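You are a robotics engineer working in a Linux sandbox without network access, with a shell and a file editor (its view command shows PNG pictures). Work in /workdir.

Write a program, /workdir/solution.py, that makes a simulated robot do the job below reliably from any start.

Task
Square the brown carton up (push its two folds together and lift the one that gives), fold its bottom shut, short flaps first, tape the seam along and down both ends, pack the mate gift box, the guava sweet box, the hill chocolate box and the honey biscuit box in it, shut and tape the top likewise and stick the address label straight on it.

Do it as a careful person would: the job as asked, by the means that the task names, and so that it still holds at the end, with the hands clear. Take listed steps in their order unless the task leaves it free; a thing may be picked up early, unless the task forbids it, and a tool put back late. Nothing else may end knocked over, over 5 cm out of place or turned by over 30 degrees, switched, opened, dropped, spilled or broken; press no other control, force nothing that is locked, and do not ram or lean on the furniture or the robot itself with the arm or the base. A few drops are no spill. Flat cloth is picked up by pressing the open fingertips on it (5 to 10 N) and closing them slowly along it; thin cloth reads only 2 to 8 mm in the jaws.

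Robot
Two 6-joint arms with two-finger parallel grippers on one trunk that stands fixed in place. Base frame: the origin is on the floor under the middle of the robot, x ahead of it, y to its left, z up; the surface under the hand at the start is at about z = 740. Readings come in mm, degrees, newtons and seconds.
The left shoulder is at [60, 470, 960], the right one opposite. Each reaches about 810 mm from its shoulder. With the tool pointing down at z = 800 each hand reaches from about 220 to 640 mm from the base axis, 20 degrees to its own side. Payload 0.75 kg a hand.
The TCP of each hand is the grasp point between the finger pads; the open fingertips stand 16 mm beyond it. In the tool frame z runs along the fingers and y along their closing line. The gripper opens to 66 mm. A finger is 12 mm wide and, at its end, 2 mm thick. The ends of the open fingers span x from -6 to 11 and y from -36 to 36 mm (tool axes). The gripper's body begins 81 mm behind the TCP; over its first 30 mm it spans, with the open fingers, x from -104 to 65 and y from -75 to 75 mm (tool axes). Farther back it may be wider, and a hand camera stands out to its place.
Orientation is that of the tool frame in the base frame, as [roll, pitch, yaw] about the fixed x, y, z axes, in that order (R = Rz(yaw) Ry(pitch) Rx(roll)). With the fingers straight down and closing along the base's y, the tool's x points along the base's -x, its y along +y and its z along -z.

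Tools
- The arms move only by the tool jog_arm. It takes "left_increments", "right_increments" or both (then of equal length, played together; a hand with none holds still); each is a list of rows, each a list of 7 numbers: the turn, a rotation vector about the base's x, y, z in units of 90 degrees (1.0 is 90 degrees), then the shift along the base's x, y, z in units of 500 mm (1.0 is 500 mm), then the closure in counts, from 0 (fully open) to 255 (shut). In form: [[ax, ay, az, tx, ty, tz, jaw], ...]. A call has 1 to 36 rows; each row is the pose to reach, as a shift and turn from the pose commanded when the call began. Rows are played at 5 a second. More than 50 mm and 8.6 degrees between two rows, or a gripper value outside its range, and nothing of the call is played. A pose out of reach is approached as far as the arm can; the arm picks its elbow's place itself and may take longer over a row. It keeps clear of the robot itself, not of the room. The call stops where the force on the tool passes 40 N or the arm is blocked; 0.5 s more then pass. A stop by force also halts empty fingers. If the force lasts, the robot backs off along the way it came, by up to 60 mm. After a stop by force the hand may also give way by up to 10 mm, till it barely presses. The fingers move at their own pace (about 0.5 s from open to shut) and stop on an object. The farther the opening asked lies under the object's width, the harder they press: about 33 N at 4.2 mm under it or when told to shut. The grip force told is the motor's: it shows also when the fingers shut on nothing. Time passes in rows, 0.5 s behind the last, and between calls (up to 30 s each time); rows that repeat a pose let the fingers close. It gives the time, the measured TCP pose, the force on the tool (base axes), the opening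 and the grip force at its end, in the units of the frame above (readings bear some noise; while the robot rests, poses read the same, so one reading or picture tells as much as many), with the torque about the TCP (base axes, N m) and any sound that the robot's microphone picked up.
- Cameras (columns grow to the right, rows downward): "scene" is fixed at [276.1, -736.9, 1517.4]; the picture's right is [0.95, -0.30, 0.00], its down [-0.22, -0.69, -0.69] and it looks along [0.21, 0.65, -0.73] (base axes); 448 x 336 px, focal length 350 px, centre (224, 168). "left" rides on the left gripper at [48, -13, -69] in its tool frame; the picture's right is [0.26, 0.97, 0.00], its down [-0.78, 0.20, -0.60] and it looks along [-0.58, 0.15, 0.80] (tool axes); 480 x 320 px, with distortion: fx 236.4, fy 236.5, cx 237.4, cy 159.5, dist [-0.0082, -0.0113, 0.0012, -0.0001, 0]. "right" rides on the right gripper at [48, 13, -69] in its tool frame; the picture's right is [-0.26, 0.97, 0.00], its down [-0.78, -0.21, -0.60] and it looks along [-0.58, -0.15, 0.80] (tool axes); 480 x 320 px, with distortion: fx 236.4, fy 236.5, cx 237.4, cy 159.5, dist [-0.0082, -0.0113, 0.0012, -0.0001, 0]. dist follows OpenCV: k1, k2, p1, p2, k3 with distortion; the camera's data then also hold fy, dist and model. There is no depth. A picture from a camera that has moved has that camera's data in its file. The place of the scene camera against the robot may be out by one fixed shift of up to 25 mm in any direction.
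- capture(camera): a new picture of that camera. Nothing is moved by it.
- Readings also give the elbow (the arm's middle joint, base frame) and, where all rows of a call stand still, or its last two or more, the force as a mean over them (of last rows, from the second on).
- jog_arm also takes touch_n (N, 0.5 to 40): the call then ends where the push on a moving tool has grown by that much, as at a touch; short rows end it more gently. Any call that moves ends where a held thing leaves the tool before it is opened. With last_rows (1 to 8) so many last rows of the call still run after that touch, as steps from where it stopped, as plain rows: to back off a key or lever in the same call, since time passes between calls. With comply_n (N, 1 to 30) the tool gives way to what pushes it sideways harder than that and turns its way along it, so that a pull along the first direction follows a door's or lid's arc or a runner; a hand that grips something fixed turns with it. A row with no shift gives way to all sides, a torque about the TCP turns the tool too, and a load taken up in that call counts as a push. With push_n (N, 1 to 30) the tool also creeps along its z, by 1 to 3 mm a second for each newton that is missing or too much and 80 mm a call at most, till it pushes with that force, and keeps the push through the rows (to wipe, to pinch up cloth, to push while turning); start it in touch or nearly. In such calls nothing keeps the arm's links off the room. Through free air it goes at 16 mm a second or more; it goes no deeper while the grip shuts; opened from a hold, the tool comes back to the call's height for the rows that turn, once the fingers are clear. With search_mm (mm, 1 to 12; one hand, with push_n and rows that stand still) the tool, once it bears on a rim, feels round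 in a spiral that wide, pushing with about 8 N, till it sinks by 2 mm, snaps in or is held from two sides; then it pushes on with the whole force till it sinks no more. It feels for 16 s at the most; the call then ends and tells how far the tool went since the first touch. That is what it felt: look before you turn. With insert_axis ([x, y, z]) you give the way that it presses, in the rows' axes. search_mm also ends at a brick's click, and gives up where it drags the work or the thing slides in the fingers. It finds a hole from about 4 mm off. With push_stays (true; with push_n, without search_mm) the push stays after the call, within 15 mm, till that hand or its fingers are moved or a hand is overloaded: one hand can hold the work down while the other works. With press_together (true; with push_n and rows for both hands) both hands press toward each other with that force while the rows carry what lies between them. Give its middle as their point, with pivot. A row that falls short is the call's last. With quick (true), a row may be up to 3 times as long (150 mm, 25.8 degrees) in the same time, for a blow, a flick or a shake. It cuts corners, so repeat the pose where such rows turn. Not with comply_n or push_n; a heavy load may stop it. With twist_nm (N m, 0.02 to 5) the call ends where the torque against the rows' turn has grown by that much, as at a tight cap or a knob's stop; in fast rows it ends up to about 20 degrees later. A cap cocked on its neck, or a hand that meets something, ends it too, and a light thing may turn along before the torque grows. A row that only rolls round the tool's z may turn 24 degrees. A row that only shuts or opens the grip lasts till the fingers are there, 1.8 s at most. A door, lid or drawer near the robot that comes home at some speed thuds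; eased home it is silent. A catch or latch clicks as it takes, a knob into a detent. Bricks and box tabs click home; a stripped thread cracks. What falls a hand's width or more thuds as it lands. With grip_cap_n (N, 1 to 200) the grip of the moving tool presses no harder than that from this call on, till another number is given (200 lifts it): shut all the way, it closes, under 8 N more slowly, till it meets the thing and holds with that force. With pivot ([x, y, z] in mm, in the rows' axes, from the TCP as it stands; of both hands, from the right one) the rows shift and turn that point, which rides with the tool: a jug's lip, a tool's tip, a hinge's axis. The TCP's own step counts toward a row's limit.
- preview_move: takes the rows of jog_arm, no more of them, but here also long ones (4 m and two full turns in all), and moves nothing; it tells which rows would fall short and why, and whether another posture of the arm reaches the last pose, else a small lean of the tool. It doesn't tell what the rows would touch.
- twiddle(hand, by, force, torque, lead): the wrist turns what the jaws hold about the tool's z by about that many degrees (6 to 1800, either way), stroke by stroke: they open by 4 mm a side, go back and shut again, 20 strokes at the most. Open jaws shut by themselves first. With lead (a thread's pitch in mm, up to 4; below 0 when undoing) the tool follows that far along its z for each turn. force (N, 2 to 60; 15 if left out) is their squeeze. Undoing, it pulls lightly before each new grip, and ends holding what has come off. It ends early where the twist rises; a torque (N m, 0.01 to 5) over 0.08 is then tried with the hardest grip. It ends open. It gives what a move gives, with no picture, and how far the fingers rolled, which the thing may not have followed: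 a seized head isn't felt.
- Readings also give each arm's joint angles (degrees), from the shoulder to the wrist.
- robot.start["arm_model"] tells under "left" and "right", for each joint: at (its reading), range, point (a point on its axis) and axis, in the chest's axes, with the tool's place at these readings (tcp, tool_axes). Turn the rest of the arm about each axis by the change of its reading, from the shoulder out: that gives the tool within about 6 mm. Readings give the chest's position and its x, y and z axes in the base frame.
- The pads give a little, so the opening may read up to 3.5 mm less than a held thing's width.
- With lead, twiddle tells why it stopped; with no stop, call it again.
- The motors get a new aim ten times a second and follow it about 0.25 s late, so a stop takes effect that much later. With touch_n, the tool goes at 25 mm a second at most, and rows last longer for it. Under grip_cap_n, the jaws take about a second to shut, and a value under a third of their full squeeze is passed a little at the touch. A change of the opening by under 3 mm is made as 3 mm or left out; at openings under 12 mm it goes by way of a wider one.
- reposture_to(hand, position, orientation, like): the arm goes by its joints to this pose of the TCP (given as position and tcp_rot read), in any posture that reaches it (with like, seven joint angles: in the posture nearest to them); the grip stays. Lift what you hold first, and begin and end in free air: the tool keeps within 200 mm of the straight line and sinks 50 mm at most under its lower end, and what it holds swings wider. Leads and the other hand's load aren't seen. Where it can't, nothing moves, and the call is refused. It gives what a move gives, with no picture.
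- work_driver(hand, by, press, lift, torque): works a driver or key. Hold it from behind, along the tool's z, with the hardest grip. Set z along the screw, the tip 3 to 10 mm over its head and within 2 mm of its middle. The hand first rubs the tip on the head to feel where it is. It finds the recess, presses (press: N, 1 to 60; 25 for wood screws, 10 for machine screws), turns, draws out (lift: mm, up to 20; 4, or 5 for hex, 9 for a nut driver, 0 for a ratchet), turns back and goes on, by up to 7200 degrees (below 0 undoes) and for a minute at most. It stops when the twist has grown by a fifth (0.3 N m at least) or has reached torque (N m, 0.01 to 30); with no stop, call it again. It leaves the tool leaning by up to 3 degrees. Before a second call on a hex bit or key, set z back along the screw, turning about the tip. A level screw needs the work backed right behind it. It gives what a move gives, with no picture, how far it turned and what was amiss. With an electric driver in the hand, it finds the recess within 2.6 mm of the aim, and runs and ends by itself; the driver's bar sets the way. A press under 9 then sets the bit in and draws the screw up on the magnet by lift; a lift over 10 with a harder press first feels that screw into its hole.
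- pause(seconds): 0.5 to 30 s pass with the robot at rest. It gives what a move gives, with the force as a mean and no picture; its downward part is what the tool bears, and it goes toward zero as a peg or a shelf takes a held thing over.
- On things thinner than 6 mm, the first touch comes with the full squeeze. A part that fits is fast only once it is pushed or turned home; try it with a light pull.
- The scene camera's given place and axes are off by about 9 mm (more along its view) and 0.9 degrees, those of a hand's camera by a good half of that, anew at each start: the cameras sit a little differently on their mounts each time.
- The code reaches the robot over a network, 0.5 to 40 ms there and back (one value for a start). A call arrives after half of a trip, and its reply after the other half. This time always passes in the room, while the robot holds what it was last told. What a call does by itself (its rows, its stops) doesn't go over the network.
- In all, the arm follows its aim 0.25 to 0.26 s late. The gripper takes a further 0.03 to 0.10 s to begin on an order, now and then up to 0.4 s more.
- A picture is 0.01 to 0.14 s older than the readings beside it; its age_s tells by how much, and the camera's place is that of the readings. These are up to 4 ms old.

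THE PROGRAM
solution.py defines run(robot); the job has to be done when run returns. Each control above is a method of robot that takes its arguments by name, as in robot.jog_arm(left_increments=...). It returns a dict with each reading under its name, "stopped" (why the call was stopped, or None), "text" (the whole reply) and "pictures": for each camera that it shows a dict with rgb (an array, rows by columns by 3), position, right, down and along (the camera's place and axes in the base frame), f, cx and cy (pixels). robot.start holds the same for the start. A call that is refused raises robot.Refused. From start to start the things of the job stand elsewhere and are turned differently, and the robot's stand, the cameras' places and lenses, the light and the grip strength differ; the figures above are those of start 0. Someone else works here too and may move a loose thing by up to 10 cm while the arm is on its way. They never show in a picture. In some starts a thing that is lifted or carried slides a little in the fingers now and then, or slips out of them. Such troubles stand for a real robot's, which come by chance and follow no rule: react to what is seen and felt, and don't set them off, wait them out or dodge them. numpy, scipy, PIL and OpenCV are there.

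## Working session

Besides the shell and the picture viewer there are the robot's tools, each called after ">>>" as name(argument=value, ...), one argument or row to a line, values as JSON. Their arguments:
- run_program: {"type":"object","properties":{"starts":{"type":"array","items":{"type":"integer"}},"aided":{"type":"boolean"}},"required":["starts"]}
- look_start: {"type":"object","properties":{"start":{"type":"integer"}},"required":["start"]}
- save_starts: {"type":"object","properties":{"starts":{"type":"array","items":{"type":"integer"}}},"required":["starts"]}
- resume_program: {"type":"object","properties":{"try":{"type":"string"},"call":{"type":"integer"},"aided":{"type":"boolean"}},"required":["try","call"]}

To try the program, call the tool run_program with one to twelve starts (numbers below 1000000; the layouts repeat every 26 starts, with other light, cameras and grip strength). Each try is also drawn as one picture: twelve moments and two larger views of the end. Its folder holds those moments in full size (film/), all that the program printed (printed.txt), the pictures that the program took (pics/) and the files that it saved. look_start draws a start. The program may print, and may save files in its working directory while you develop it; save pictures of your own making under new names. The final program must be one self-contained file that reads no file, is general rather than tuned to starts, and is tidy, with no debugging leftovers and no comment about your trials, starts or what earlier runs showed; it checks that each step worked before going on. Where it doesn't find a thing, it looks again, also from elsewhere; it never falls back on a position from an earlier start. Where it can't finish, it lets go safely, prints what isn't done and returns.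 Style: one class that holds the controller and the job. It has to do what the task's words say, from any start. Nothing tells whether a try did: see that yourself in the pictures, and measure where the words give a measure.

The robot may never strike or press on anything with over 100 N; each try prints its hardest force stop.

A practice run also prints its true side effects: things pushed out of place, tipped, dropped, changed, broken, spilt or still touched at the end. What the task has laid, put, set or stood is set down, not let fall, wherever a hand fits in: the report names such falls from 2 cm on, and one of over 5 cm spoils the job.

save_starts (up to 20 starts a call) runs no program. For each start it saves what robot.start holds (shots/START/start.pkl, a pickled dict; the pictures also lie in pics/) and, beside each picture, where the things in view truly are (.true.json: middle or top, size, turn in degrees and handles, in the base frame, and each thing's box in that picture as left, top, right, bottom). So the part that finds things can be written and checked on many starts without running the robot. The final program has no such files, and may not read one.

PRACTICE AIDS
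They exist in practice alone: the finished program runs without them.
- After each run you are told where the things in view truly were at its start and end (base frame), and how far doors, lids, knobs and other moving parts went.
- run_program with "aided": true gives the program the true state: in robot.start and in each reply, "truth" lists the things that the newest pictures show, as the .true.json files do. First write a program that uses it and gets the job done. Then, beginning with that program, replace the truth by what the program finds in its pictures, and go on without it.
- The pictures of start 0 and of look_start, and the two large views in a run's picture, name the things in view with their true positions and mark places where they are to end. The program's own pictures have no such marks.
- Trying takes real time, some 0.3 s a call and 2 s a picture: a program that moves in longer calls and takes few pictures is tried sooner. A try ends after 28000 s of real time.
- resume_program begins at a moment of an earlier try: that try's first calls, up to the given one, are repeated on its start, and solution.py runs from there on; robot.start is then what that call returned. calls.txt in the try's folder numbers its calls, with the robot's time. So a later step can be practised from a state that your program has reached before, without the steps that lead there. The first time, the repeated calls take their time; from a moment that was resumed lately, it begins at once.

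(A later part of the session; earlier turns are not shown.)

View /workdir/view/b.png

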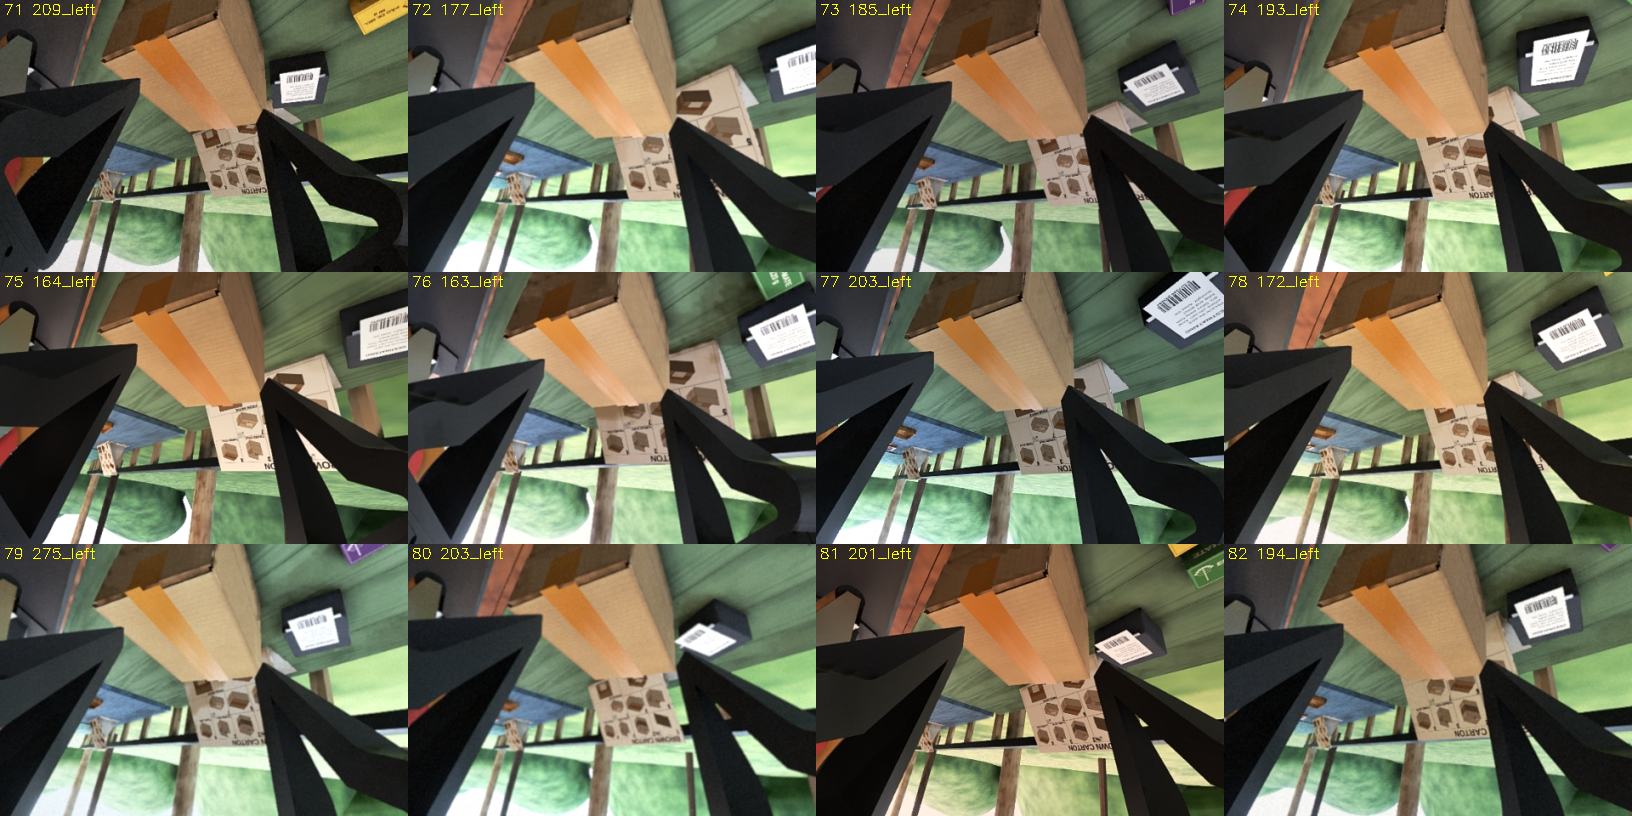

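View /workdir/view/c.png

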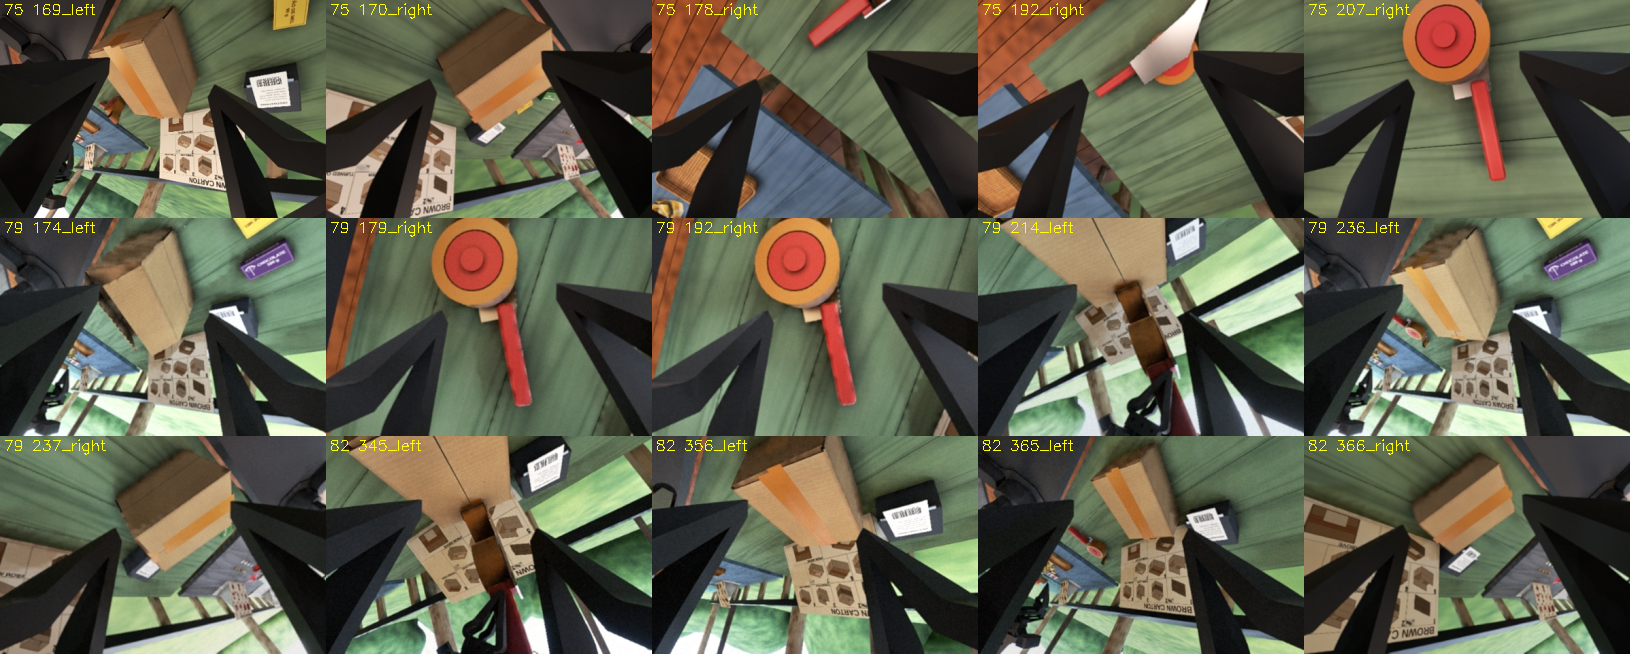

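>>> run_program(
  starts=[83,84,85,86,87,88,89,90,91,92,93,94],
)

```text
start 83: the program ran to its end; ended at 525 s after 317 calls; force stops 0; side effects: none; picture: runs/120_start83/film.png
truly, at the start (base frame, mm): brown carton middle [380.0, -136.0, 742.0], turned -87.0 degrees; mate gift box middle [461.0, 54.0, 760.0], turned 5.0 degrees; brown carton inside top [335.0, -138.0, 828.0], turned -87.0 degrees; guava sweet box middle [477.0, 297.0, 757.0], turned -6.0 degrees; hill chocolate box middle [331.0, 128.0, 753.0], turned 149.0 degrees; honey biscuit box middle [307.0, 262.0, 760.0], turned 112.0 degrees; address label middle [641.0, 113.0, 815.0], turned -60.0 degrees; brown carton left wall middle [378.0, -101.0, 749.0], turned to 2.0 degrees (shut 90.0, open 0.0); brown carton left bottom flap middle [288.0, -105.0, 749.0], turned to 0.0 degrees (shut 90.0, open 0.0); brown carton front bottom flap middle [286.0, -140.0, 742.0], turned to 0.0 degrees (shut 90.0, open 0.0); brown carton left top flap middle [468.0, -97.0, 749.0], turned to 0.0 degrees (shut 90.0, open 0.0); brown carton front top flap middle [473.0, -132.0, 742.0], turned to 0.0 degrees (shut 90.0, open 0.0); brown carton back wall middle [387.0, -306.0, 752.0], turned to 178.0 degrees (shut 90.0, open 0.0); brown carton back bottom flap middle [293.0, -310.0, 752.0], turned to 0.0 degrees (shut 90.0, open 0.0); brown carton back top flap middle [481.0, -301.0, 752.0], turned to 0.0 degrees (shut 90.0, open 0.0); brown carton right wall middle [389.0, -341.0, 745.0], turned to 2.0 degrees (shut 90.0, open 0.0)
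truly, at the end (base frame, mm): brown carton middle [403.0, 3.0, 792.0], turned -22.0 degrees; address label middle [383.0, -40.0, 845.0], turned -113.0 degrees; brown carton back top flap middle [360.0, -121.0, 843.0], turned to 90.2 degrees (shut 90.0, open 0.0); brown carton back wall middle [344.0, -161.0, 792.0], turned to 92.3 degrees (shut 90.0, open 0.0); brown carton front top flap middle [387.0, -37.0, 843.0], turned to 90.2 degrees (shut 90.0, open 0.0); brown carton right top flap middle [446.0, -110.0, 839.0], turned to 90.0 degrees (shut 90.0, open 0.0); brown carton left top flap middle [301.0, -48.0, 839.0], turned to 90.0 degrees (shut 90.0, open 0.0); brown carton left wall middle [260.0, -34.0, 792.0], turned to 87.7 degrees (shut 90.0, open 0.0); brown carton right wall middle [486.0, -125.0, 792.0], turned to 87.7 degrees (shut 90.0, open 0.0); red tape gun middle [450.0, -570.0, 769.0], turned 16.0 degrees
truly, parts that move: brown carton left wall turns from 90 (shut) to 0 (open) degrees: 2 at the start, 2 to 135 on the way, 87.7 at the end; brown carton left bottom flap turns from 90 (shut) to 0 (open) degrees: 0 at the start, 0 to 108.3 on the way, 89.7 at the end; brown carton front bottom flap turns from 90 (shut) to 0 (open) degrees: 0 at the start, -4.5 to 90.3 on the way, 90 at the end; brown carton left top flap turns from 90 (shut) to 0 (open) degrees: 0 at the start, -1.7 to 101 on the way, 90 at the end; brown carton front top flap turns from 90 (shut) to 0 (open) degrees: 0 at the start, -1.9 to 90.3 on the way, 90.2 at the end; brown carton back wall turns from 90 (shut) to 0 (open) degrees: 178 at the start, 45 to 178 on the way, 92.3 at the end; brown carton back bottom flap turns from 90 (shut) to 0 (open) degrees: 0 at the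 start, -4.2 to 90.3 on the way, 90 at the end; brown carton back top flap turns from 90 (shut) to 0 (open) degrees: 0 at the start, -1.5 to 90.3 on the way, 90.2 at the end
The carton is packed, taped and labelled.

start 84: the program ran to its end; ended at 527 s after 331 calls; force stops 0; side effects: none; picture: runs/120_start84/film.png
truly, at the start (base frame, mm): brown carton middle [370.0, -215.0, 742.0], turned -90.0 degrees; mate gift box middle [280.0, -25.0, 760.0], turned 0.0 degrees; brown carton inside top [325.0, -215.0, 828.0], turned -90.0 degrees; guava sweet box middle [307.0, 71.0, 757.0], turned -127.0 degrees; hill chocolate box middle [415.0, -25.0, 753.0], turned 0.0 degrees; honey biscuit box middle [456.0, 152.0, 760.0], turned 101.0 degrees; address label middle [540.0, 30.0, 815.0], turned -90.0 degrees; brown carton back wall middle [370.0, -385.0, 752.0], turned to 178.0 degrees (shut 90.0, open 0.0); brown carton back top flap middle [464.0, -385.0, 752.0], turned to 0.0 degrees (shut 90.0, open 0.0); brown carton left wall middle [370.0, -180.0, 749.0], turned to 2.0 degrees (shut 90.0, open 0.0); brown carton front top flap middle [464.0, -215.0, 742.0], turned to 0.0 degrees (shut 90.0, open 0.0); brown carton left top flap middle [460.0, -180.0, 749.0], turned to 0.0 degrees (shut 90.0, open 0.0); brown carton right wall middle [370.0, -420.0, 745.0], turned to 2.0 degrees (shut 90.0, open 0.0); brown carton back bottom flap middle [276.0, -385.0, 752.0], turned to 0.0 degrees (shut 90.0, open 0.0); brown carton front bottom flap middle [276.0, -215.0, 742.0], turned to 0.0 degrees (shut 90.0, open 0.0); brown carton left bottom flap middle [280.0, -180.0, 749.0], turned to 0.0 degrees (shut 90.0, open 0.0)
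truly, at the end (base frame, mm): brown carton middle [419.0, -15.0, 792.0], turned -20.0 degrees; address label middle [403.0, -46.0, 845.0], turned -112.0 degrees; brown carton back top flap middle [375.0, -137.0, 843.0], turned to 90.2 degrees (shut 90.0, open 0.0); brown carton back wall middle [360.0, -178.0, 792.0], turned to 90.3 degrees (shut 90.0, open 0.0); brown carton right top flap middle [463.0, -123.0, 839.0], turned to 90.0 degrees (shut 90.0, open 0.0); brown carton front top flap middle [404.0, -55.0, 843.0], turned to 90.2 degrees (shut 90.0, open 0.0); brown carton left top flap middle [315.0, -69.0, 839.0], turned to 90.0 degrees (shut 90.0, open 0.0); brown carton left wall middle [275.0, -55.0, 792.0], turned to 89.8 degrees (shut 90.0, open 0.0); brown carton right wall middle [504.0, -138.0, 792.0], turned to 89.8 degrees (shut 90.0, open 0.0)
truly, parts that move: brown carton back wall turns from 90 (shut) to 0 (open) degrees: 178 at the start, 45 to 178 on the way, 90.3 at the end; brown carton back top flap turns from 90 (shut) to 0 (open) degrees: 0 at the start, -4.1 to 90.3 on the way, 90.2 at the end; brown carton left wall turns from 90 (shut) to 0 (open) degrees: 2 at the start, 2 to 135 on the way, 89.8 at the end; brown carton front top flap turns from 90 (shut) to 0 (open) degrees: 0 at the start, -0.6 to 90.2 on the way, 90.2 at the end; brown carton left top flap turns from 90 (shut) to 0 (open) degrees: 0 at the start, -0.1 to 101.5 on the way, 90 at the end; brown carton right wall turns from 90 (shut) to 0 (open) degrees: 2 at the start, 2 to 135 on the way, 89.8 at the end; brown carton back bottom flap turns from 90 (shut) to 0 (open) degrees: 0 at the start, -3.1 to 90.3 on the way, 90 at the end; brown carton front bottom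 flap turns from 90 (shut) to 0 (open) degrees: 0 at the start, -2.9 to 90.3 on the way, 90 at the end
The carton is packed, taped and labelled.

start 85: the program ran to its end; ended at 540 s after 323 calls; force stops 0; side effects: none; picture: runs/120_start85/film.png
truly, at the start (base frame, mm): brown carton middle [439.0, -205.0, 742.0], turned -92.0 degrees; mate gift box middle [318.0, -27.0, 760.0], turned -4.0 degrees; brown carton inside top [394.0, -203.0, 828.0], turned -92.0 degrees; guava sweet box middle [358.0, 187.0, 757.0], turned -2.0 degrees; hill chocolate box middle [471.0, 8.0, 753.0], turned -81.0 degrees; honey biscuit box middle [355.0, 84.0, 760.0], turned 12.0 degrees; address label middle [572.0, 84.0, 815.0], turned -86.0 degrees; brown carton left bottom flap middle [350.0, -166.0, 749.0], turned to 0.0 degrees (shut 90.0, open 0.0); brown carton front bottom flap middle [345.0, -201.0, 742.0], turned to 0.0 degrees (shut 90.0, open 0.0); brown carton left wall middle [440.0, -169.0, 749.0], turned to 2.0 degrees (shut 90.0, open 0.0); brown carton back bottom flap middle [339.0, -371.0, 752.0], turned to 0.0 degrees (shut 90.0, open 0.0); brown carton back wall middle [433.0, -374.0, 752.0], turned to 178.0 degrees (shut 90.0, open 0.0); brown carton left top flap middle [530.0, -172.0, 749.0], turned to 0.0 degrees (shut 90.0, open 0.0); brown carton front top flap middle [533.0, -208.0, 742.0], turned to 0.0 degrees (shut 90.0, open 0.0); brown carton back top flap middle [527.0, -378.0, 752.0], turned to 0.0 degrees (shut 90.0, open 0.0); label feeder middle [598.0, 86.0, 777.0], turned -86.0 degrees
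truly, at the end (base frame, mm): brown carton middle [425.0, -7.0, 792.0], turned -20.0 degrees; address label middle [415.0, -40.0, 845.0], turned -109.0 degrees; brown carton back top flap middle [386.0, -131.0, 843.0], turned to 90.2 degrees (shut 90.0, open 0.0); brown carton back wall middle [371.0, -172.0, 792.0], turned to 92.0 degrees (shut 90.0, open 0.0); brown carton front top flap middle [410.0, -47.0, 843.0], turned to 90.2 degrees (shut 90.0, open 0.0); brown carton left top flap middle [325.0, -61.0, 839.0], turned to 90.0 degrees (shut 90.0, open 0.0); brown carton right top flap middle [472.0, -117.0, 839.0], turned to 90.0 degrees (shut 90.0, open 0.0); brown carton left wall middle [283.0, -48.0, 792.0], turned to 88.0 degrees (shut 90.0, open 0.0); brown carton right wall middle [513.0, -131.0, 792.0], turned to 88.0 degrees (shut 90.0, open 0.0)
truly, parts that move: brown carton left bottom flap turns from 90 (shut) to 0 (open) degrees: 0 at the start, -0.2 to 103 on the way, 89.7 at the end; brown carton front bottom flap turns from 90 (shut) to 0 (open) degrees: 0 at the start, -4.9 to 90.3 on the way, 90 at the end; brown carton left wall turns from 90 (shut) to 0 (open) degrees: 2 at the start, 2 to 135 on the way, 88 at the end; brown carton back bottom flap turns from 90 (shut) to 0 (open) degrees: 0 at the start, -4.6 to 90.3 on the way, 90 at the end; brown carton back wall turns from 90 (shut) to 0 (open) degrees: 178 at the start, 45 to 178 on the way, 92 at the end; brown carton left top flap turns from 90 (shut) to 0 (open) degrees: 0 at the start, -1.2 to 101.7 on the way, 90 at the end; brown carton front top flap turns from 90 (shut) to 0 (open) degrees: 0 at the start, 0 to 90.3 on the way, 90.2 at the end; brown carton back top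 flap turns from 90 (shut) to 0 (open) degrees: 0 at the start, -9.4 to 90.3 on the way, 90.2 at the end
The carton is packed, taped and labelled.

start 86: the program ran to its end; ended at 290 s after 192 calls; force stops 0; side effects: none; picture: runs/120_start86/film.png
truly, at the start (base frame, mm): mate gift box middle [313.0, -84.0, 760.0], turned 12.0 degrees; brown carton inside top [336.0, -309.0, 828.0], turned -79.0 degrees; guava sweet box middle [387.0, 151.0, 757.0], turned 157.0 degrees; hill chocolate box middle [454.0, -103.0, 753.0], turned -156.0 degrees; honey biscuit box middle [456.0, 20.0, 760.0], turned 30.0 degrees; address label middle [613.0, -59.0, 815.0], turned -62.0 degrees; green perch middle [415.0, 770.0, 761.0], turned 0.0 degrees; green perch middle [415.0, 840.0, 761.0], turned 0.0 degrees; brown carton left wall middle [373.0, -266.0, 749.0], turned to 2.0 degrees (shut 90.0, open 0.0); brown carton left bottom flap middle [285.0, -283.0, 749.0], turned to 0.0 degrees (shut 90.0, open 0.0); brown carton left top flap middle [462.0, -248.0, 749.0], turned to 0.0 degrees (shut 90.0, open 0.0); perch rack middle [400.0, 875.0, 750.0], turned -90.0 degrees; brown carton front bottom flap middle [288.0, -318.0, 742.0], turned to 0.0 degrees (shut 90.0, open 0.0); brown carton front top flap middle [472.0, -282.0, 742.0], turned to 0.0 degrees (shut 90.0, open 0.0); brown carton back wall middle [413.0, -467.0, 752.0], turned to 178.0 degrees (shut 90.0, open 0.0); brown carton back bottom flap middle [321.0, -485.0, 752.0], turned to 0.0 degrees (shut 90.0, open 0.0)
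truly, at the end (base frame, mm): brown carton middle [414.0, -16.0, 876.0], turned 154.0 degrees; mate gift box middle [563.0, 165.0, 760.0], turned 90.0 degrees; guava sweet box middle [291.0, 160.0, 757.0], turned 90.0 degrees; hill chocolate box middle [399.0, 264.0, 753.0], turned -60.0 degrees; honey biscuit box middle [473.0, 146.0, 760.0], turned 90.0 degrees; address label middle [613.0, -59.0, 815.0], turned -62.0 degrees; red tape gun middle [576.0, -684.0, 767.0], turned 8.0 degrees; brown carton front bottom flap middle [401.0, -44.0, 957.0], turned to 45.8 degrees (shut 90.0, open 0.0); brown carton right bottom flap middle [302.0, -61.0, 924.0], turned to 88.8 degrees (shut 90.0, open 0.0); brown carton right wall middle [264.0, -41.0, 876.0], turned to 87.7 degrees (shut 90.0, open 0.0); brown carton back bottom flap middle [347.0, -142.0, 957.0], turned to 45.7 degrees (shut 90.0, open 0.0)
truly, parts that move: brown carton left wall turns from 90 (shut) to 0 (open) degrees: 2 at the start, 2 to 135 on the way, 87.7 at the end; brown carton left bottom flap turns from 90 (shut) to 0 (open) degrees: 0 at the start, -1.2 to 106.9 on the way, 88.8 at the end; brown carton left top flap turns from 90 (shut) to 0 (open) degrees: 0 at the start, 0 to 0 on the way, -0 at the end; brown carton front bottom flap turns from 90 (shut) to 0 (open) degrees: 0 at the start, -5.2 to 62.1 on the way, 45.8 at the end; brown carton front top flap turns from 90 (shut) to 0 (open) degrees: 0 at the start, 0 to 1.2 on the way, 1.2 at the end; brown carton back wall turns from 90 (shut) to 0 (open) degrees: 178 at the start, 45 to 178 on the way, 92.3 at the end; brown carton back bottom flap turns from 90 (shut) to 0 (open) degrees: 0 at the start, -3.8 to 58.4 on the way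, 45.7 at the end; brown carton back top flap turns from 90 (shut) to 0 (open) degrees: 0 at the start, -0.6 to 8.1 on the way, 0.5 at the end
Stopped: the right hand does not reach [ 562. -674. 1059.]. Not done: tape the bottom, turn it over, pack the boxes, fold the short top flaps, fold the long top flaps, tape the top, stick the label on.

start 87: the program ran to its end; ended at 679 s after 420 calls; force stops 0; side effects: none; picture: runs/120_start87/film.png
truly, at the start (base frame, mm): brown carton middle [395.0, -171.0, 742.0], turned -76.0 degrees; mate gift box middle [264.0, 30.0, 760.0], turned 23.0 degrees; brown carton inside top [352.0, -182.0, 828.0], turned -76.0 degrees; guava sweet box middle [378.0, 275.0, 757.0], turned -16.0 degrees; hill chocolate box middle [397.0, 37.0, 753.0], turned 12.0 degrees; honey biscuit box middle [369.0, 174.0, 760.0], turned -35.0 degrees; address label middle [549.0, 110.0, 815.0], turned -85.0 degrees; brown carton left bottom flap middle [300.0, -158.0, 749.0], turned to 0.0 degrees (shut 90.0, open 0.0); brown carton front bottom flap middle [304.0, -193.0, 742.0], turned to 0.0 degrees (shut 90.0, open 0.0); brown carton left wall middle [387.0, -137.0, 749.0], turned to 2.0 degrees (shut 90.0, open 0.0); brown carton back bottom flap middle [344.0, -358.0, 752.0], turned to 0.0 degrees (shut 90.0, open 0.0); brown carton back wall middle [435.0, -336.0, 752.0], turned to 178.0 degrees (shut 90.0, open 0.0); brown carton left top flap middle [474.0, -116.0, 749.0], turned to 0.0 degrees (shut 90.0, open 0.0); brown carton front top flap middle [487.0, -149.0, 742.0], turned to 0.0 degrees (shut 90.0, open 0.0); brown carton right bottom flap middle [356.0, -392.0, 745.0], turned to -0.0 degrees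 (shut 90.0, open 0.0); brown carton back top flap middle [526.0, -314.0, 752.0], turned to 0.0 degrees (shut 90.0, open 0.0)
truly, at the end (base frame, mm): brown carton middle [431.0, -17.0, 792.0], turned -24.0 degrees; address label middle [418.0, -50.0, 845.0], turned -115.0 degrees; brown carton back top flap middle [385.0, -139.0, 843.0], turned to 90.1 degrees (shut 90.0, open 0.0); brown carton back wall middle [367.0, -178.0, 792.0], turned to 92.2 degrees (shut 90.0, open 0.0); brown carton left top flap middle [328.0, -64.0, 839.0], turned to 89.8 degrees (shut 90.0, open 0.0); brown carton front top flap middle [414.0, -56.0, 843.0], turned to 90.1 degrees (shut 90.0, open 0.0); brown carton right top flap middle [471.0, -131.0, 839.0], turned to 89.8 degrees (shut 90.0, open 0.0); brown carton left wall middle [288.0, -48.0, 792.0], turned to 87.8 degrees (shut 90.0, open 0.0); red tape gun middle [413.0, -544.0, 769.0], turned 25.0 degrees; brown carton right wall middle [511.0, -147.0, 792.0], turned to 87.8 degrees (shut 90.0, open 0.0); label feeder middle [575.0, 112.0, 777.0], turned -85.0 degrees
truly, parts that move: brown carton left bottom flap turns from 90 (shut) to 0 (open) degrees: 0 at the start, -0.5 to 97.9 on the way, 89.7 at the end; brown carton front bottom flap turns from 90 (shut) to 0 (open) degrees: 0 at the start, -3.2 to 90.3 on the way, 90 at the end; brown carton left wall turns from 90 (shut) to 0 (open) degrees: 2 at the start, 2 to 135 on the way, 87.8 at the end; brown carton back bottom flap turns from 90 (shut) to 0 (open) degrees: 0 at the start, -3 to 90.3 on the way, 90 at the end; brown carton back wall turns from 90 (shut) to 0 (open) degrees: 178 at the start, 45 to 178 on the way, 92.2 at the end; brown carton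 left top flap turns from 90 (shut) to 0 (open) degrees: 0 at the start, -1.2 to 101 on the way, 89.8 at the end; brown carton front top flap turns from 90 (shut) to 0 (open) degrees: 0 at the start, -0.5 to 90.1 on the way, 90.1 at the end; brown carton right bottom flap turns from 90 (shut) to 0 (open) degrees: -0 at the start, -0 to 108.8 on the way, 89.7 at the end
The carton is packed, taped and labelled.

start 88: the program ran to its end; ended at 624 s after 381 calls; force stops 0; side effects: none; picture: runs/120_start88/film.png
truly, at the start (base frame, mm): brown carton middle [377.0, -176.0, 742.0], turned -60.0 degrees; mate gift box middle [276.0, 67.0, 760.0], turned 119.0 degrees; brown carton inside top [338.0, -198.0, 828.0], turned -60.0 degrees; guava sweet box middle [387.0, 202.0, 757.0], turned 169.0 degrees; hill chocolate box middle [590.0, -94.0, 753.0], turned -45.0 degrees; honey biscuit box middle [415.0, 88.0, 760.0], turned -10.0 degrees; address label middle [577.0, 72.0, 815.0], turned -71.0 degrees; brown carton left wall middle [359.0, -145.0, 749.0], turned to 2.0 degrees (shut 90.0, open 0.0); brown carton left bottom flap middle [281.0, -190.0, 749.0], turned to 0.0 degrees (shut 90.0, open 0.0); brown carton front bottom flap middle [295.0, -223.0, 742.0], turned to 0.0 degrees (shut 90.0, open 0.0); brown carton left top flap middle [437.0, -101.0, 749.0], turned to 0.0 degrees (shut 90.0, open 0.0); brown carton front top flap middle [458.0, -129.0, 742.0], turned to 0.0 degrees (shut 90.0, open 0.0); brown carton back wall middle [461.0, -323.0, 752.0], turned to 178.0 degrees (shut 90.0, open 0.0); brown carton back bottom flap middle [379.0, -370.0, 752.0], turned to 0.0 degrees (shut 90.0, open 0.0); brown carton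 back top flap middle [542.0, -277.0, 752.0], turned to 0.0 degrees (shut 90.0, open 0.0); label feeder middle [602.0, 81.0, 777.0], turned -71.0 degrees
truly, at the end (base frame, mm): brown carton middle [413.0, -10.0, 792.0], turned -21.0 degrees; address label middle [397.0, -46.0, 845.0], turned -112.0 degrees; brown carton back top flap middle [371.0, -133.0, 843.0], turned to 90.2 degrees (shut 90.0, open 0.0); brown carton back wall middle [355.0, -174.0, 792.0], turned to 92.1 degrees (shut 90.0, open 0.0); brown carton right top flap middle [457.0, -122.0, 839.0], turned to 90.0 degrees (shut 90.0, open 0.0); brown carton front top flap middle [397.0, -50.0, 843.0], turned to 90.2 degrees (shut 90.0, open 0.0); brown carton left top flap middle [311.0, -62.0, 839.0], turned to 90.0 degrees (shut 90.0, open 0.0); brown carton right wall middle [498.0, -136.0, 792.0], turned to 87.9 degrees (shut 90.0, open 0.0); brown carton left wall middle [271.0, -47.0, 792.0], turned to 87.9 degrees (shut 90.0, open 0.0); red tape gun middle [412.0, -612.0, 769.0], turned 5.0 degrees
truly, parts that move: brown carton left wall turns from 90 (shut) to 0 (open) degrees: 2 at the start, 2 to 135 on the way, 87.9 at the end; brown carton left bottom flap turns from 90 (shut) to 0 (open) degrees: 0 at the start, -0.6 to 106.5 on the way, 89.7 at the end; brown carton front bottom flap turns from 90 (shut) to 0 (open) degrees: 0 at the start, -3.7 to 90.3 on the way, 90 at the end; brown carton left top flap turns from 90 (shut) to 0 (open) degrees: 0 at the start, 0 to 98.8 on the way, 90 at the end; brown carton front top flap turns from 90 (shut) to 0 (open) degrees: 0 at the start, -1.4 to 90.3 on the way, 90.2 at the end; brown carton back wall turns from 90 (shut) to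 0 (open) degrees: 178 at the start, 45 to 178 on the way, 92.1 at the end; brown carton back bottom flap turns from 90 (shut) to 0 (open) degrees: 0 at the start, -3.5 to 90.3 on the way, 90 at the end; brown carton back top flap turns from 90 (shut) to 0 (open) degrees: 0 at the start, -0.7 to 90.3 on the way, 90.2 at the end
The carton is packed, taped and labelled.

start 89: the program ran to its end; ended at 529 s after 323 calls; force stops 0; side effects: none; picture: runs/120_start89/film.png
truly, at the start (base frame, mm): brown carton middle [420.0, -115.0, 742.0], turned -90.0 degrees; mate gift box middle [330.0, 75.0, 760.0], turned 0.0 degrees; brown carton inside top [375.0, -115.0, 828.0], turned -90.0 degrees; guava sweet box middle [341.0, 250.0, 757.0], turned -101.0 degrees; hill chocolate box middle [469.0, 135.0, 753.0], turned 170.0 degrees; honey biscuit box middle [518.0, 261.0, 760.0], turned -157.0 degrees; address label middle [590.0, 130.0, 815.0], turned -90.0 degrees; brown carton left bottom flap middle [330.0, -80.0, 749.0], turned to 0.0 degrees (shut 90.0, open 0.0); brown carton front bottom flap middle [326.0, -115.0, 742.0], turned to 0.0 degrees (shut 90.0, open 0.0); brown carton left wall middle [420.0, -80.0, 749.0], turned to 2.0 degrees (shut 90.0, open 0.0); brown carton left top flap middle [510.0, -80.0, 749.0], turned to 0.0 degrees (shut 90.0, open 0.0); brown carton front top flap middle [514.0, -115.0, 742.0], turned to 0.0 degrees (shut 90.0, open 0.0); brown carton back bottom flap middle [326.0, -285.0, 752.0], turned to 0.0 degrees (shut 90.0, open 0.0); brown carton back wall middle [420.0, -285.0, 752.0], turned to 178.0 degrees (shut 90.0, open 0.0); label feeder middle [616.0, 130.0, 777.0], turned -90.0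 degrees; brown carton back top flap middle [514.0, -285.0, 752.0], turned to 0.0 degrees (shut 90.0, open 0.0)
truly, at the end (base frame, mm): brown carton middle [414.0, -1.0, 792.0], turned -21.0 degrees; address label middle [400.0, -39.0, 845.0], turned -111.0 degrees; brown carton back top flap middle [373.0, -125.0, 843.0], turned to 90.2 degrees (shut 90.0, open 0.0); brown carton back wall middle [357.0, -165.0, 792.0], turned to 92.2 degrees (shut 90.0, open 0.0); brown carton front top flap middle [398.0, -41.0, 843.0], turned to 90.2 degrees (shut 90.0, open 0.0); brown carton left top flap middle [313.0, -53.0, 839.0], turned to 90.0 degrees (shut 90.0, open 0.0); brown carton right top flap middle [458.0, -113.0, 839.0], turned to 90.0 degrees (shut 90.0, open 0.0); brown carton left wall middle [272.0, -39.0, 792.0], turned to 87.8 degrees (shut 90.0, open 0.0); brown carton right wall middle [499.0, -127.0, 792.0], turned to 87.8 degrees (shut 90.0, open 0.0); red tape gun middle [446.0, -552.0, 769.0], turned 10.0 degrees
truly, parts that move: brown carton left bottom flap turns from 90 (shut) to 0 (open) degrees: 0 at the start, 0 to 100 on the way, 89.7 at the end; brown carton front bottom flap turns from 90 (shut) to 0 (open) degrees: 0 at the start, -3.8 to 90.3 on the way, 90 at the end; brown carton left wall turns from 90 (shut) to 0 (open) degrees: 2 at the start, 2 to 135 on the way, 87.8 at the end; brown carton left top flap turns from 90 (shut) to 0 (open) degrees: 0 at the start, -1.5 to 101 on the way, 90 at the end; brown carton front top flap turns from 90 (shut) to 0 (open) degrees: 0 at the start, -0.1 to 90.3 on the way, 90.2 at the end; brown carton back bottom flap turns from 90 (shut) to 0 (open) degrees: 0 at the start, -3.9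 to 90.3 on the way, 90 at the end; brown carton back wall turns from 90 (shut) to 0 (open) degrees: 178 at the start, 45 to 178 on the way, 92.2 at the end; brown carton back top flap turns from 90 (shut) to 0 (open) degrees: 0 at the start, -0.3 to 90.3 on the way, 90.2 at the end
The carton is packed, taped and labelled.

start 90: the program ran to its end; ended at 538 s after 326 calls; force stops 0; side effects: none; picture: runs/120_start90/film.png
truly, at the start (base frame, mm): brown carton middle [496.0, -83.0, 742.0], turned -73.0 degrees; mate gift box middle [337.0, 122.0, 760.0], turned 16.0 degrees; brown carton inside top [453.0, -96.0, 828.0], turned -73.0 degrees; guava sweet box middle [299.0, 292.0, 757.0], turned 13.0 degrees; hill chocolate box middle [510.0, 159.0, 753.0], turned -25.0 degrees; honey biscuit box middle [495.0, 317.0, 760.0], turned 56.0 degrees; address label middle [655.0, 160.0, 815.0], turned -88.0 degrees; label feeder middle [681.0, 161.0, 777.0], turned -88.0 degrees; brown carton left bottom flap middle [399.0, -75.0, 749.0], turned to 0.0 degrees (shut 90.0, open 0.0); brown carton front bottom flap middle [406.0, -110.0, 742.0], turned to 0.0 degrees (shut 90.0, open 0.0); brown carton left wall middle [485.0, -50.0, 749.0], turned to 2.0 degrees (shut 90.0, open 0.0); brown carton back bottom flap middle [454.0, -273.0, 752.0], turned to 0.0 degrees (shut 90.0, open 0.0); brown carton left top flap middle [572.0, -24.0, 749.0], turned to 0.0 degrees (shut 90.0, open 0.0); brown carton back wall middle [544.0, -246.0, 752.0], turned to 178.0 degrees (shut 90.0, open 0.0); brown carton front top flap middle [585.0, -57.0, 742.0], turned to 0.0 degrees (shut 90.0, open 0.0)
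truly, at the end (base frame, mm): brown carton middle [411.0, -6.0, 792.0], turned -21.0 degrees; address label middle [398.0, -44.0, 845.0], turned -111.0 degrees; brown carton back top flap middle [369.0, -130.0, 843.0], turned to 90.2 degrees (shut 90.0, open 0.0); brown carton back wall middle [354.0, -170.0, 792.0], turned to 91.7 degrees (shut 90.0, open 0.0); brown carton front top flap middle [396.0, -46.0, 843.0], turned to 90.2 degrees (shut 90.0, open 0.0); brown carton right top flap middle [456.0, -117.0, 839.0], turned to 90.0 degrees (shut 90.0, open 0.0); brown carton left top flap middle [309.0, -59.0, 839.0], turned to 90.0 degrees (shut 90.0, open 0.0); brown carton left wall middle [268.0, -45.0, 792.0], turned to 88.3 degrees (shut 90.0, open 0.0); red tape gun middle [519.0, -433.0, 769.0], turned 17.0 degrees; brown carton right wall middle [497.0, -131.0, 792.0], turned to 88.3 degrees (shut 90.0, open 0.0)
truly, parts that move: brown carton left bottom flap turns from 90 (shut) to 0 (open) degrees: 0 at the start, 0 to 107.1 on the way, 89.7 at the end; brown carton front bottom flap turns from 90 (shut) to 0 (open) degrees: 0 at the start, -4.1 to 90.3 on the way, 90 at the end; brown carton left wall turns from 90 (shut) to 0 (open) degrees: 2 at the start, 2 to 135 on the way, 88.3 at the end; brown carton back bottom flap turns from 90 (shut) to 0 (open) degrees: 0 at the start, -4.3 to 90.2 on the way, 90 at the end; brown carton left top flap turns from 90 (shut) to 0 (open) degrees: 0 at the start, -1.4 to 101.4 on the way, 90 at the end; brown carton back wall turns from 90 (shut) to 0 (open) degrees: 178 at the start, 45 to 178 on the way, 91.7 at the end; brown carton front top flap turns from 90 (shut) to 0 (open) degrees: 0 at the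 start, -0.2 to 90.3 on the way, 90.2 at the end; brown carton back top flap turns from 90 (shut) to 0 (open) degrees: 0 at the start, -2 to 90.3 on the way, 90.2 at the end
The carton is packed, taped and labelled.

start 91: the program ran to its end; ended at 530 s after 322 calls; force stops 0; side effects: none; picture: runs/120_start91/film.png
truly, at the start (base frame, mm): brown carton middle [417.0, -67.0, 742.0], turned -90.0 degrees; mate gift box middle [360.0, 134.0, 760.0], turned 50.0 degrees; brown carton inside top [372.0, -67.0, 828.0], turned -90.0 degrees; guava sweet box middle [309.0, 264.0, 757.0], turned -138.0 degrees; hill chocolate box middle [490.0, 172.0, 753.0], turned -16.0 degrees; honey biscuit box middle [434.0, 314.0, 760.0], turned -30.0 degrees; address label middle [613.0, 115.0, 815.0], turned -76.0 degrees; brown carton left bottom flap middle [327.0, -31.0, 749.0], turned to 0.0 degrees (shut 90.0, open 0.0); brown carton front bottom flap middle [323.0, -66.0, 742.0], turned to 0.0 degrees (shut 90.0, open 0.0); brown carton left wall middle [417.0, -32.0, 749.0], turned to 2.0 degrees (shut 90.0, open 0.0); brown carton back bottom flap middle [322.0, -236.0, 752.0], turned to 0.0 degrees (shut 90.0, open 0.0); brown carton right bottom flap middle [325.0, -271.0, 745.0], turned to -0.0 degrees (shut 90.0, open 0.0); brown carton back wall middle [416.0, -237.0, 752.0], turned to 178.0 degrees (shut 90.0, open 0.0); brown carton left top flap middle [507.0, -32.0, 749.0], turned to 0.0 degrees (shut 90.0, open 0.0); brown carton right wall middle [415.0, -272.0, 745.0], turned to 2.0 degrees (shut 90.0, open 0.0); brown carton front top flap middle [510.0, -67.0, 742.0], turned to 0.0 degrees (shut 90.0, open 0.0)
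truly, at the end (base frame, mm): brown carton middle [431.0, -13.0, 792.0], turned -20.0 degrees; address label middle [416.0, -48.0, 845.0], turned -112.0 degrees; brown carton back top flap middle [385.0, -135.0, 843.0], turned to 90.2 degrees (shut 90.0, open 0.0); brown carton back wall middle [370.0, -176.0, 792.0], turned to 89.5 degrees (shut 90.0, open 0.0); brown carton front top flap middle [416.0, -54.0, 843.0], turned to 90.2 degrees (shut 90.0, open 0.0); brown carton left top flap middle [326.0, -68.0, 839.0], turned to 89.9 degrees (shut 90.0, open 0.0); brown carton right top flap middle [475.0, -121.0, 839.0], turned to 89.9 degrees (shut 90.0, open 0.0); red tape gun middle [460.0, -454.0, 769.0], turned 37.0 degrees; brown carton left wall middle [286.0, -53.0, 792.0], turned to 90.5 degrees (shut 90.0, open 0.0); brown carton right wall middle [515.0, -136.0, 792.0], turned to 90.5 degrees (shut 90.0, open 0.0)
truly, parts that move: brown carton left bottom flap turns from 90 (shut) to 0 (open) degrees: 0 at the start, -0.3 to 100.9 on the way, 89.7 at the end; brown carton front bottom flap turns from 90 (shut) to 0 (open) degrees: 0 at the start, -3.8 to 90.3 on the way, 90 at the end; brown carton left wall turns from 90 (shut) to 0 (open) degrees: 2 at the start, 2 to 135 on the way, 90.5 at the end; brown carton back bottom flap turns from 90 (shut) to 0 (open) degrees: 0 at the start, -3.4 to 90.3 on the way, 90 at the end; brown carton right bottom flap turns from 90 (shut) to 0 (open) degrees: -0 at the start, -0 to 106.4 on the way, 89.7 at the end; brown carton back wall turns from 90 (shut) to 0 (open) degrees: 178 at the start, 45 to 178 on the way, 89.5 at the end; brown carton left top flap turns from 90 (shut) to 0 (open) degrees: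 0 at the start, -0.4 to 102.2 on the way, 89.9 at the end; brown carton right wall turns from 90 (shut) to 0 (open) degrees: 2 at the start, 2 to 135 on the way, 90.5 at the end
The carton is packed, taped and labelled.

start 92: the program ran to its end; ended at 573 s after 358 calls; force stops 0; side effects: none; picture: runs/120_start92/film.png
truly, at the start (base frame, mm): brown carton middle [444.0, -158.0, 742.0], turned -115.0 degrees; mate gift box middle [337.0, 62.0, 760.0], turned -10.0 degrees; brown carton inside top [404.0, -139.0, 828.0], turned -115.0 degrees; guava sweet box middle [323.0, 180.0, 757.0], turned 4.0 degrees; hill chocolate box middle [464.0, 93.0, 753.0], turned -25.0 degrees; honey biscuit box middle [505.0, 211.0, 760.0], turned 21.0 degrees; address label middle [621.0, 104.0, 815.0], turned -74.0 degrees; brown carton front bottom flap middle [359.0, -119.0, 742.0], turned to 0.0 degrees (shut 90.0, open 0.0); brown carton left bottom flap middle [377.0, -88.0, 749.0], turned to 0.0 degrees (shut 90.0, open 0.0); brown carton back bottom flap middle [288.0, -273.0, 752.0], turned to 0.0 degrees (shut 90.0, open 0.0); brown carton left wall middle [459.0, -126.0, 749.0], turned to 2.0 degrees (shut 90.0, open 0.0); brown carton back wall middle [373.0, -312.0, 752.0], turned to 178.0 degrees (shut 90.0, open 0.0); brown carton right wall middle [358.0, -344.0, 745.0], turned to 2.0 degrees (shut 90.0, open 0.0); brown carton left top flap middle [540.0, -164.0, 749.0], turned to 0.0 degrees (shut 90.0, open 0.0); brown carton front top flap middle [529.0, -197.0, 742.0], turned to 0.0 degrees (shut 90.0, open 0.0); brown carton back top flap middle [458.0, -351.0, 752.0], turned to 0.0 degrees (shut 90.0, open 0.0)
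truly, at the end (base frame, mm): brown carton middle [425.0, -13.0, 792.0], turned -21.0 degrees; address label middle [414.0, -47.0, 845.0], turned -111.0 degrees; brown carton back top flap middle [384.0, -137.0, 843.0], turned to 90.2 degrees (shut 90.0, open 0.0); brown carton back wall middle [369.0, -177.0, 792.0], turned to 92.2 degrees (shut 90.0, open 0.0); brown carton right top flap middle [470.0, -124.0, 839.0], turned to 89.9 degrees (shut 90.0, open 0.0); brown carton front top flap middle [409.0, -53.0, 843.0], turned to 90.2 degrees (shut 90.0, open 0.0); brown carton left top flap middle [324.0, -65.0, 839.0], turned to 89.9 degrees (shut 90.0, open 0.0); brown carton left wall middle [283.0, -52.0, 792.0], turned to 87.8 degrees (shut 90.0, open 0.0); brown carton right wall middle [511.0, -138.0, 792.0], turned to 87.8 degrees (shut 90.0, open 0.0); red tape gun middle [490.0, -505.0, 769.0], turned 18.0 degrees
truly, parts that move: brown carton front bottom flap turns from 90 (shut) to 0 (open) degrees: 0 at the start, -8.8 to 90.2 on the way, 90 at the end; brown carton left bottom flap turns from 90 (shut) to 0 (open) degrees: 0 at the start, -0.1 to 101.7 on the way, 89.7 at the end; brown carton back bottom flap turns from 90 (shut) to 0 (open) degrees: 0 at the start, -7.6 to 90.3 on the way, 90 at the end; brown carton left wall turns from 90 (shut) to 0 (open) degrees: 2 at the start, 2 to 135 on the way, 87.8 at the end; brown carton back wall turns from 90 (shut) to 0 (open) degrees: 178 at the start, 45 to 178 on the way, 92.2 at the end; brown carton right wall turns from 90 (shut) to 0 (open) degrees: 2 at the start, 2 to 135 on the way, 87.8 at the end; brown carton left top flap turns from 90 (shut) to 0 (open) degrees: 0 at the start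, 0 to 101.6 on the way, 89.9 at the end; brown carton front top flap turns from 90 (shut) to 0 (open) degrees: 0 at the start, -0.7 to 90.3 on the way, 90.2 at the end
The carton is packed, taped and labelled.

start 93: the program ran to its end; ended at 535 s after 320 calls; force stops 0; side effects: none; picture: runs/120_start93/film.png
truly, at the start (base frame, mm): brown carton middle [417.0, -163.0, 742.0], turned -95.0 degrees; mate gift box middle [382.0, 14.0, 760.0], turned -8.0 degrees; brown carton inside top [373.0, -159.0, 828.0], turned -95.0 degrees; guava sweet box middle [551.0, 219.0, 757.0], turned -10.0 degrees; hill chocolate box middle [514.0, 15.0, 753.0], turned 5.0 degrees; honey biscuit box middle [433.0, 121.0, 760.0], turned -19.0 degrees; address label middle [630.0, 72.0, 815.0], turned -95.0 degrees; brown carton left bottom flap middle [330.0, -120.0, 749.0], turned to 0.0 degrees (shut 90.0, open 0.0); brown carton front bottom flap middle [324.0, -155.0, 742.0], turned to 0.0 degrees (shut 90.0, open 0.0); brown carton left wall middle [420.0, -128.0, 749.0], turned to 2.0 degrees (shut 90.0, open 0.0); brown carton back bottom flap middle [310.0, -324.0, 752.0], turned to 0.0 degrees (shut 90.0, open 0.0); brown carton left top flap middle [510.0, -135.0, 749.0], turned to 0.0 degrees (shut 90.0, open 0.0); label feeder middle [656.0, 70.0, 777.0], turned -95.0 degrees; brown carton right bottom flap middle [311.0, -360.0, 745.0], turned to -0.0 degrees (shut 90.0, open 0.0); brown carton back wall middle [403.0, -332.0, 752.0], turned to 178.0 degrees (shut 90.0, open 0.0); brown carton front top flap middle [511.0, -170.0, 742.0], turned to 0.0 degrees (shut 90.0, open 0.0)
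truly, at the end (base frame, mm): brown carton middle [414.0, -10.0, 792.0], turned -21.0 degrees; address label middle [403.0, -44.0, 845.0], turned -112.0 degrees; brown carton back top flap middle [372.0, -134.0, 843.0], turned to 90.2 degrees (shut 90.0, open 0.0); brown carton back wall middle [357.0, -174.0, 792.0], turned to 92.2 degrees (shut 90.0, open 0.0); brown carton front top flap middle [398.0, -50.0, 843.0], turned to 89.9 degrees (shut 90.0, open 0.0); brown carton right top flap middle [458.0, -122.0, 839.0], turned to 89.9 degrees (shut 90.0, open 0.0); brown carton left top flap middle [312.0, -62.0, 839.0], turned to 89.9 degrees (shut 90.0, open 0.0); brown carton left wall middle [272.0, -48.0, 792.0], turned to 87.8 degrees (shut 90.0, open 0.0); brown carton right wall middle [499.0, -136.0, 792.0], turned to 87.8 degrees (shut 90.0, open 0.0)
truly, parts that move: brown carton left bottom flap turns from 90 (shut) to 0 (open) degrees: 0 at the start, 0 to 97.1 on the way, 89.7 at the end; brown carton front bottom flap turns from 90 (shut) to 0 (open) degrees: 0 at the start, -5.1 to 90.3 on the way, 90 at the end; brown carton left wall turns from 90 (shut) to 0 (open) degrees: 2 at the start, 2 to 135 on the way, 87.8 at the end; brown carton back bottom flap turns from 90 (shut) to 0 (open) degrees: 0 at the start, -5.2 to 90.3 on the way, 90 at the end; brown carton left top flap turns from 90 (shut) to 0 (open) degrees: 0 at the start, 0 to 101.1 on the way, 89.9 at the end; brown carton right bottom flap turns from 90 (shut) to 0 (open) degrees: -0 at the start, -0 to 109 on the way, 89.7 at the end; brown carton back wall turns from 90 (shut) to 0 (open) degrees: 178 at the start, 45 to 178 on the way, 92.2 at the end; brown carton front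 top flap turns from 90 (shut) to 0 (open) degrees: 0 at the start, 0 to 90 on the way, 89.9 at the end
The carton is packed, taped and labelled.

start 94: the program ran to its end; ended at 563 s after 347 calls; force stops 0; side effects: none; picture: runs/120_start94/film.png
truly, at the start (base frame, mm): mate gift box middle [247.0, 227.0, 760.0], turned -108.0 degrees; brown carton inside top [275.0, -65.0, 828.0], turned -90.0 degrees; guava sweet box middle [417.0, 314.0, 757.0], turned -87.0 degrees; hill chocolate box middle [356.0, 89.0, 753.0], turned 175.0 degrees; honey biscuit box middle [365.0, 225.0, 760.0], turned 0.0 degrees; address label middle [490.0, 180.0, 815.0], turned -90.0 degrees; label feeder middle [516.0, 180.0, 777.0], turned -90.0 degrees; brown carton left wall middle [320.0, -30.0, 749.0], turned to 2.0 degrees (shut 90.0, open 0.0); brown carton left bottom flap middle [230.0, -30.0, 749.0], turned to 0.0 degrees (shut 90.0, open 0.0); brown carton front bottom flap middle [226.0, -65.0, 742.0], turned to 0.0 degrees (shut 90.0, open 0.0); brown carton left top flap middle [410.0, -30.0, 749.0], turned to 0.0 degrees (shut 90.0, open 0.0); brown carton front top flap middle [414.0, -65.0, 742.0], turned to 0.0 degrees (shut 90.0, open 0.0); brown carton back wall middle [320.0, -235.0, 752.0], turned to 178.0 degrees (shut 90.0, open 0.0); brown carton back bottom flap middle [226.0, -235.0, 752.0], turned to 0.0 degrees (shut 90.0, open 0.0); brown carton back top flap middle [414.0, -235.0, 752.0], turned to 0.0 degrees (shut 90.0, open 0.0); brown carton right wall middle [320.0, -270.0, 745.0], turned to 2.0 degrees (shut 90.0, open 0.0)
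truly, at the end (base frame, mm): brown carton middle [405.0, -3.0, 792.0], turned -21.0 degrees; address label middle [391.0, -40.0, 845.0], turned -111.0 degrees; brown carton back top flap middle [360.0, -126.0, 843.0], turned to 90.2 degrees (shut 90.0, open 0.0); brown carton front top flap middle [390.0, -43.0, 843.0], turned to 90.2 degrees (shut 90.0, open 0.0); brown carton back wall middle [345.0, -166.0, 792.0], turned to 90.8 degrees (shut 90.0, open 0.0); brown carton left top flap middle [302.0, -56.0, 839.0], turned to 90.0 degrees (shut 90.0, open 0.0); brown carton right top flap middle [448.0, -113.0, 839.0], turned to 90.0 degrees (shut 90.0, open 0.0); label feeder middle [516.0, 180.0, 777.0], turned -90.0 degrees; red tape gun middle [348.0, -531.0, 769.0], turned 3.0 degrees; brown carton left wall middle [261.0, -41.0, 792.0], turned to 89.2 degrees (shut 90.0, open 0.0); brown carton right wall middle [489.0, -128.0, 792.0], turned to 89.2 degrees (shut 90.0, open 0.0)
truly, parts that move: brown carton left wall turns from 90 (shut) to 0 (open) degrees: 2 at the start, 2 to 135 on the way, 89.2 at the end; brown carton left bottom flap turns from 90 (shut) to 0 (open) degrees: 0 at the start, -0.2 to 110.2 on the way, 89.7 at the end; brown carton front bottom flap turns from 90 (shut) to 0 (open) degrees: 0 at the start, -2.5 to 90.3 on the way, 90 at the end; brown carton left top flap turns from 90 (shut) to 0 (open) degrees: 0 at the start, -1.6 to 101.3 on the way, 90 at the end; brown carton front top flap turns from 90 (shut) to 0 (open) degrees: 0 at the start, -0.7 to 90.2 on the way, 90.2 at the end; brown carton back wall turns from 90 (shut) to 0 (open) degrees: 178 at the start, 45 to 178 on the way, 90.8 at the end; brown carton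 back bottom flap turns from 90 (shut) to 0 (open) degrees: 0 at the start, -3.1 to 90.3 on the way, 90 at the end; brown carton back top flap turns from 90 (shut) to 0 (open) degrees: 0 at the start, -1 to 90.3 on the way, 90.2 at the end
The carton is packed, taped and labelled.
```

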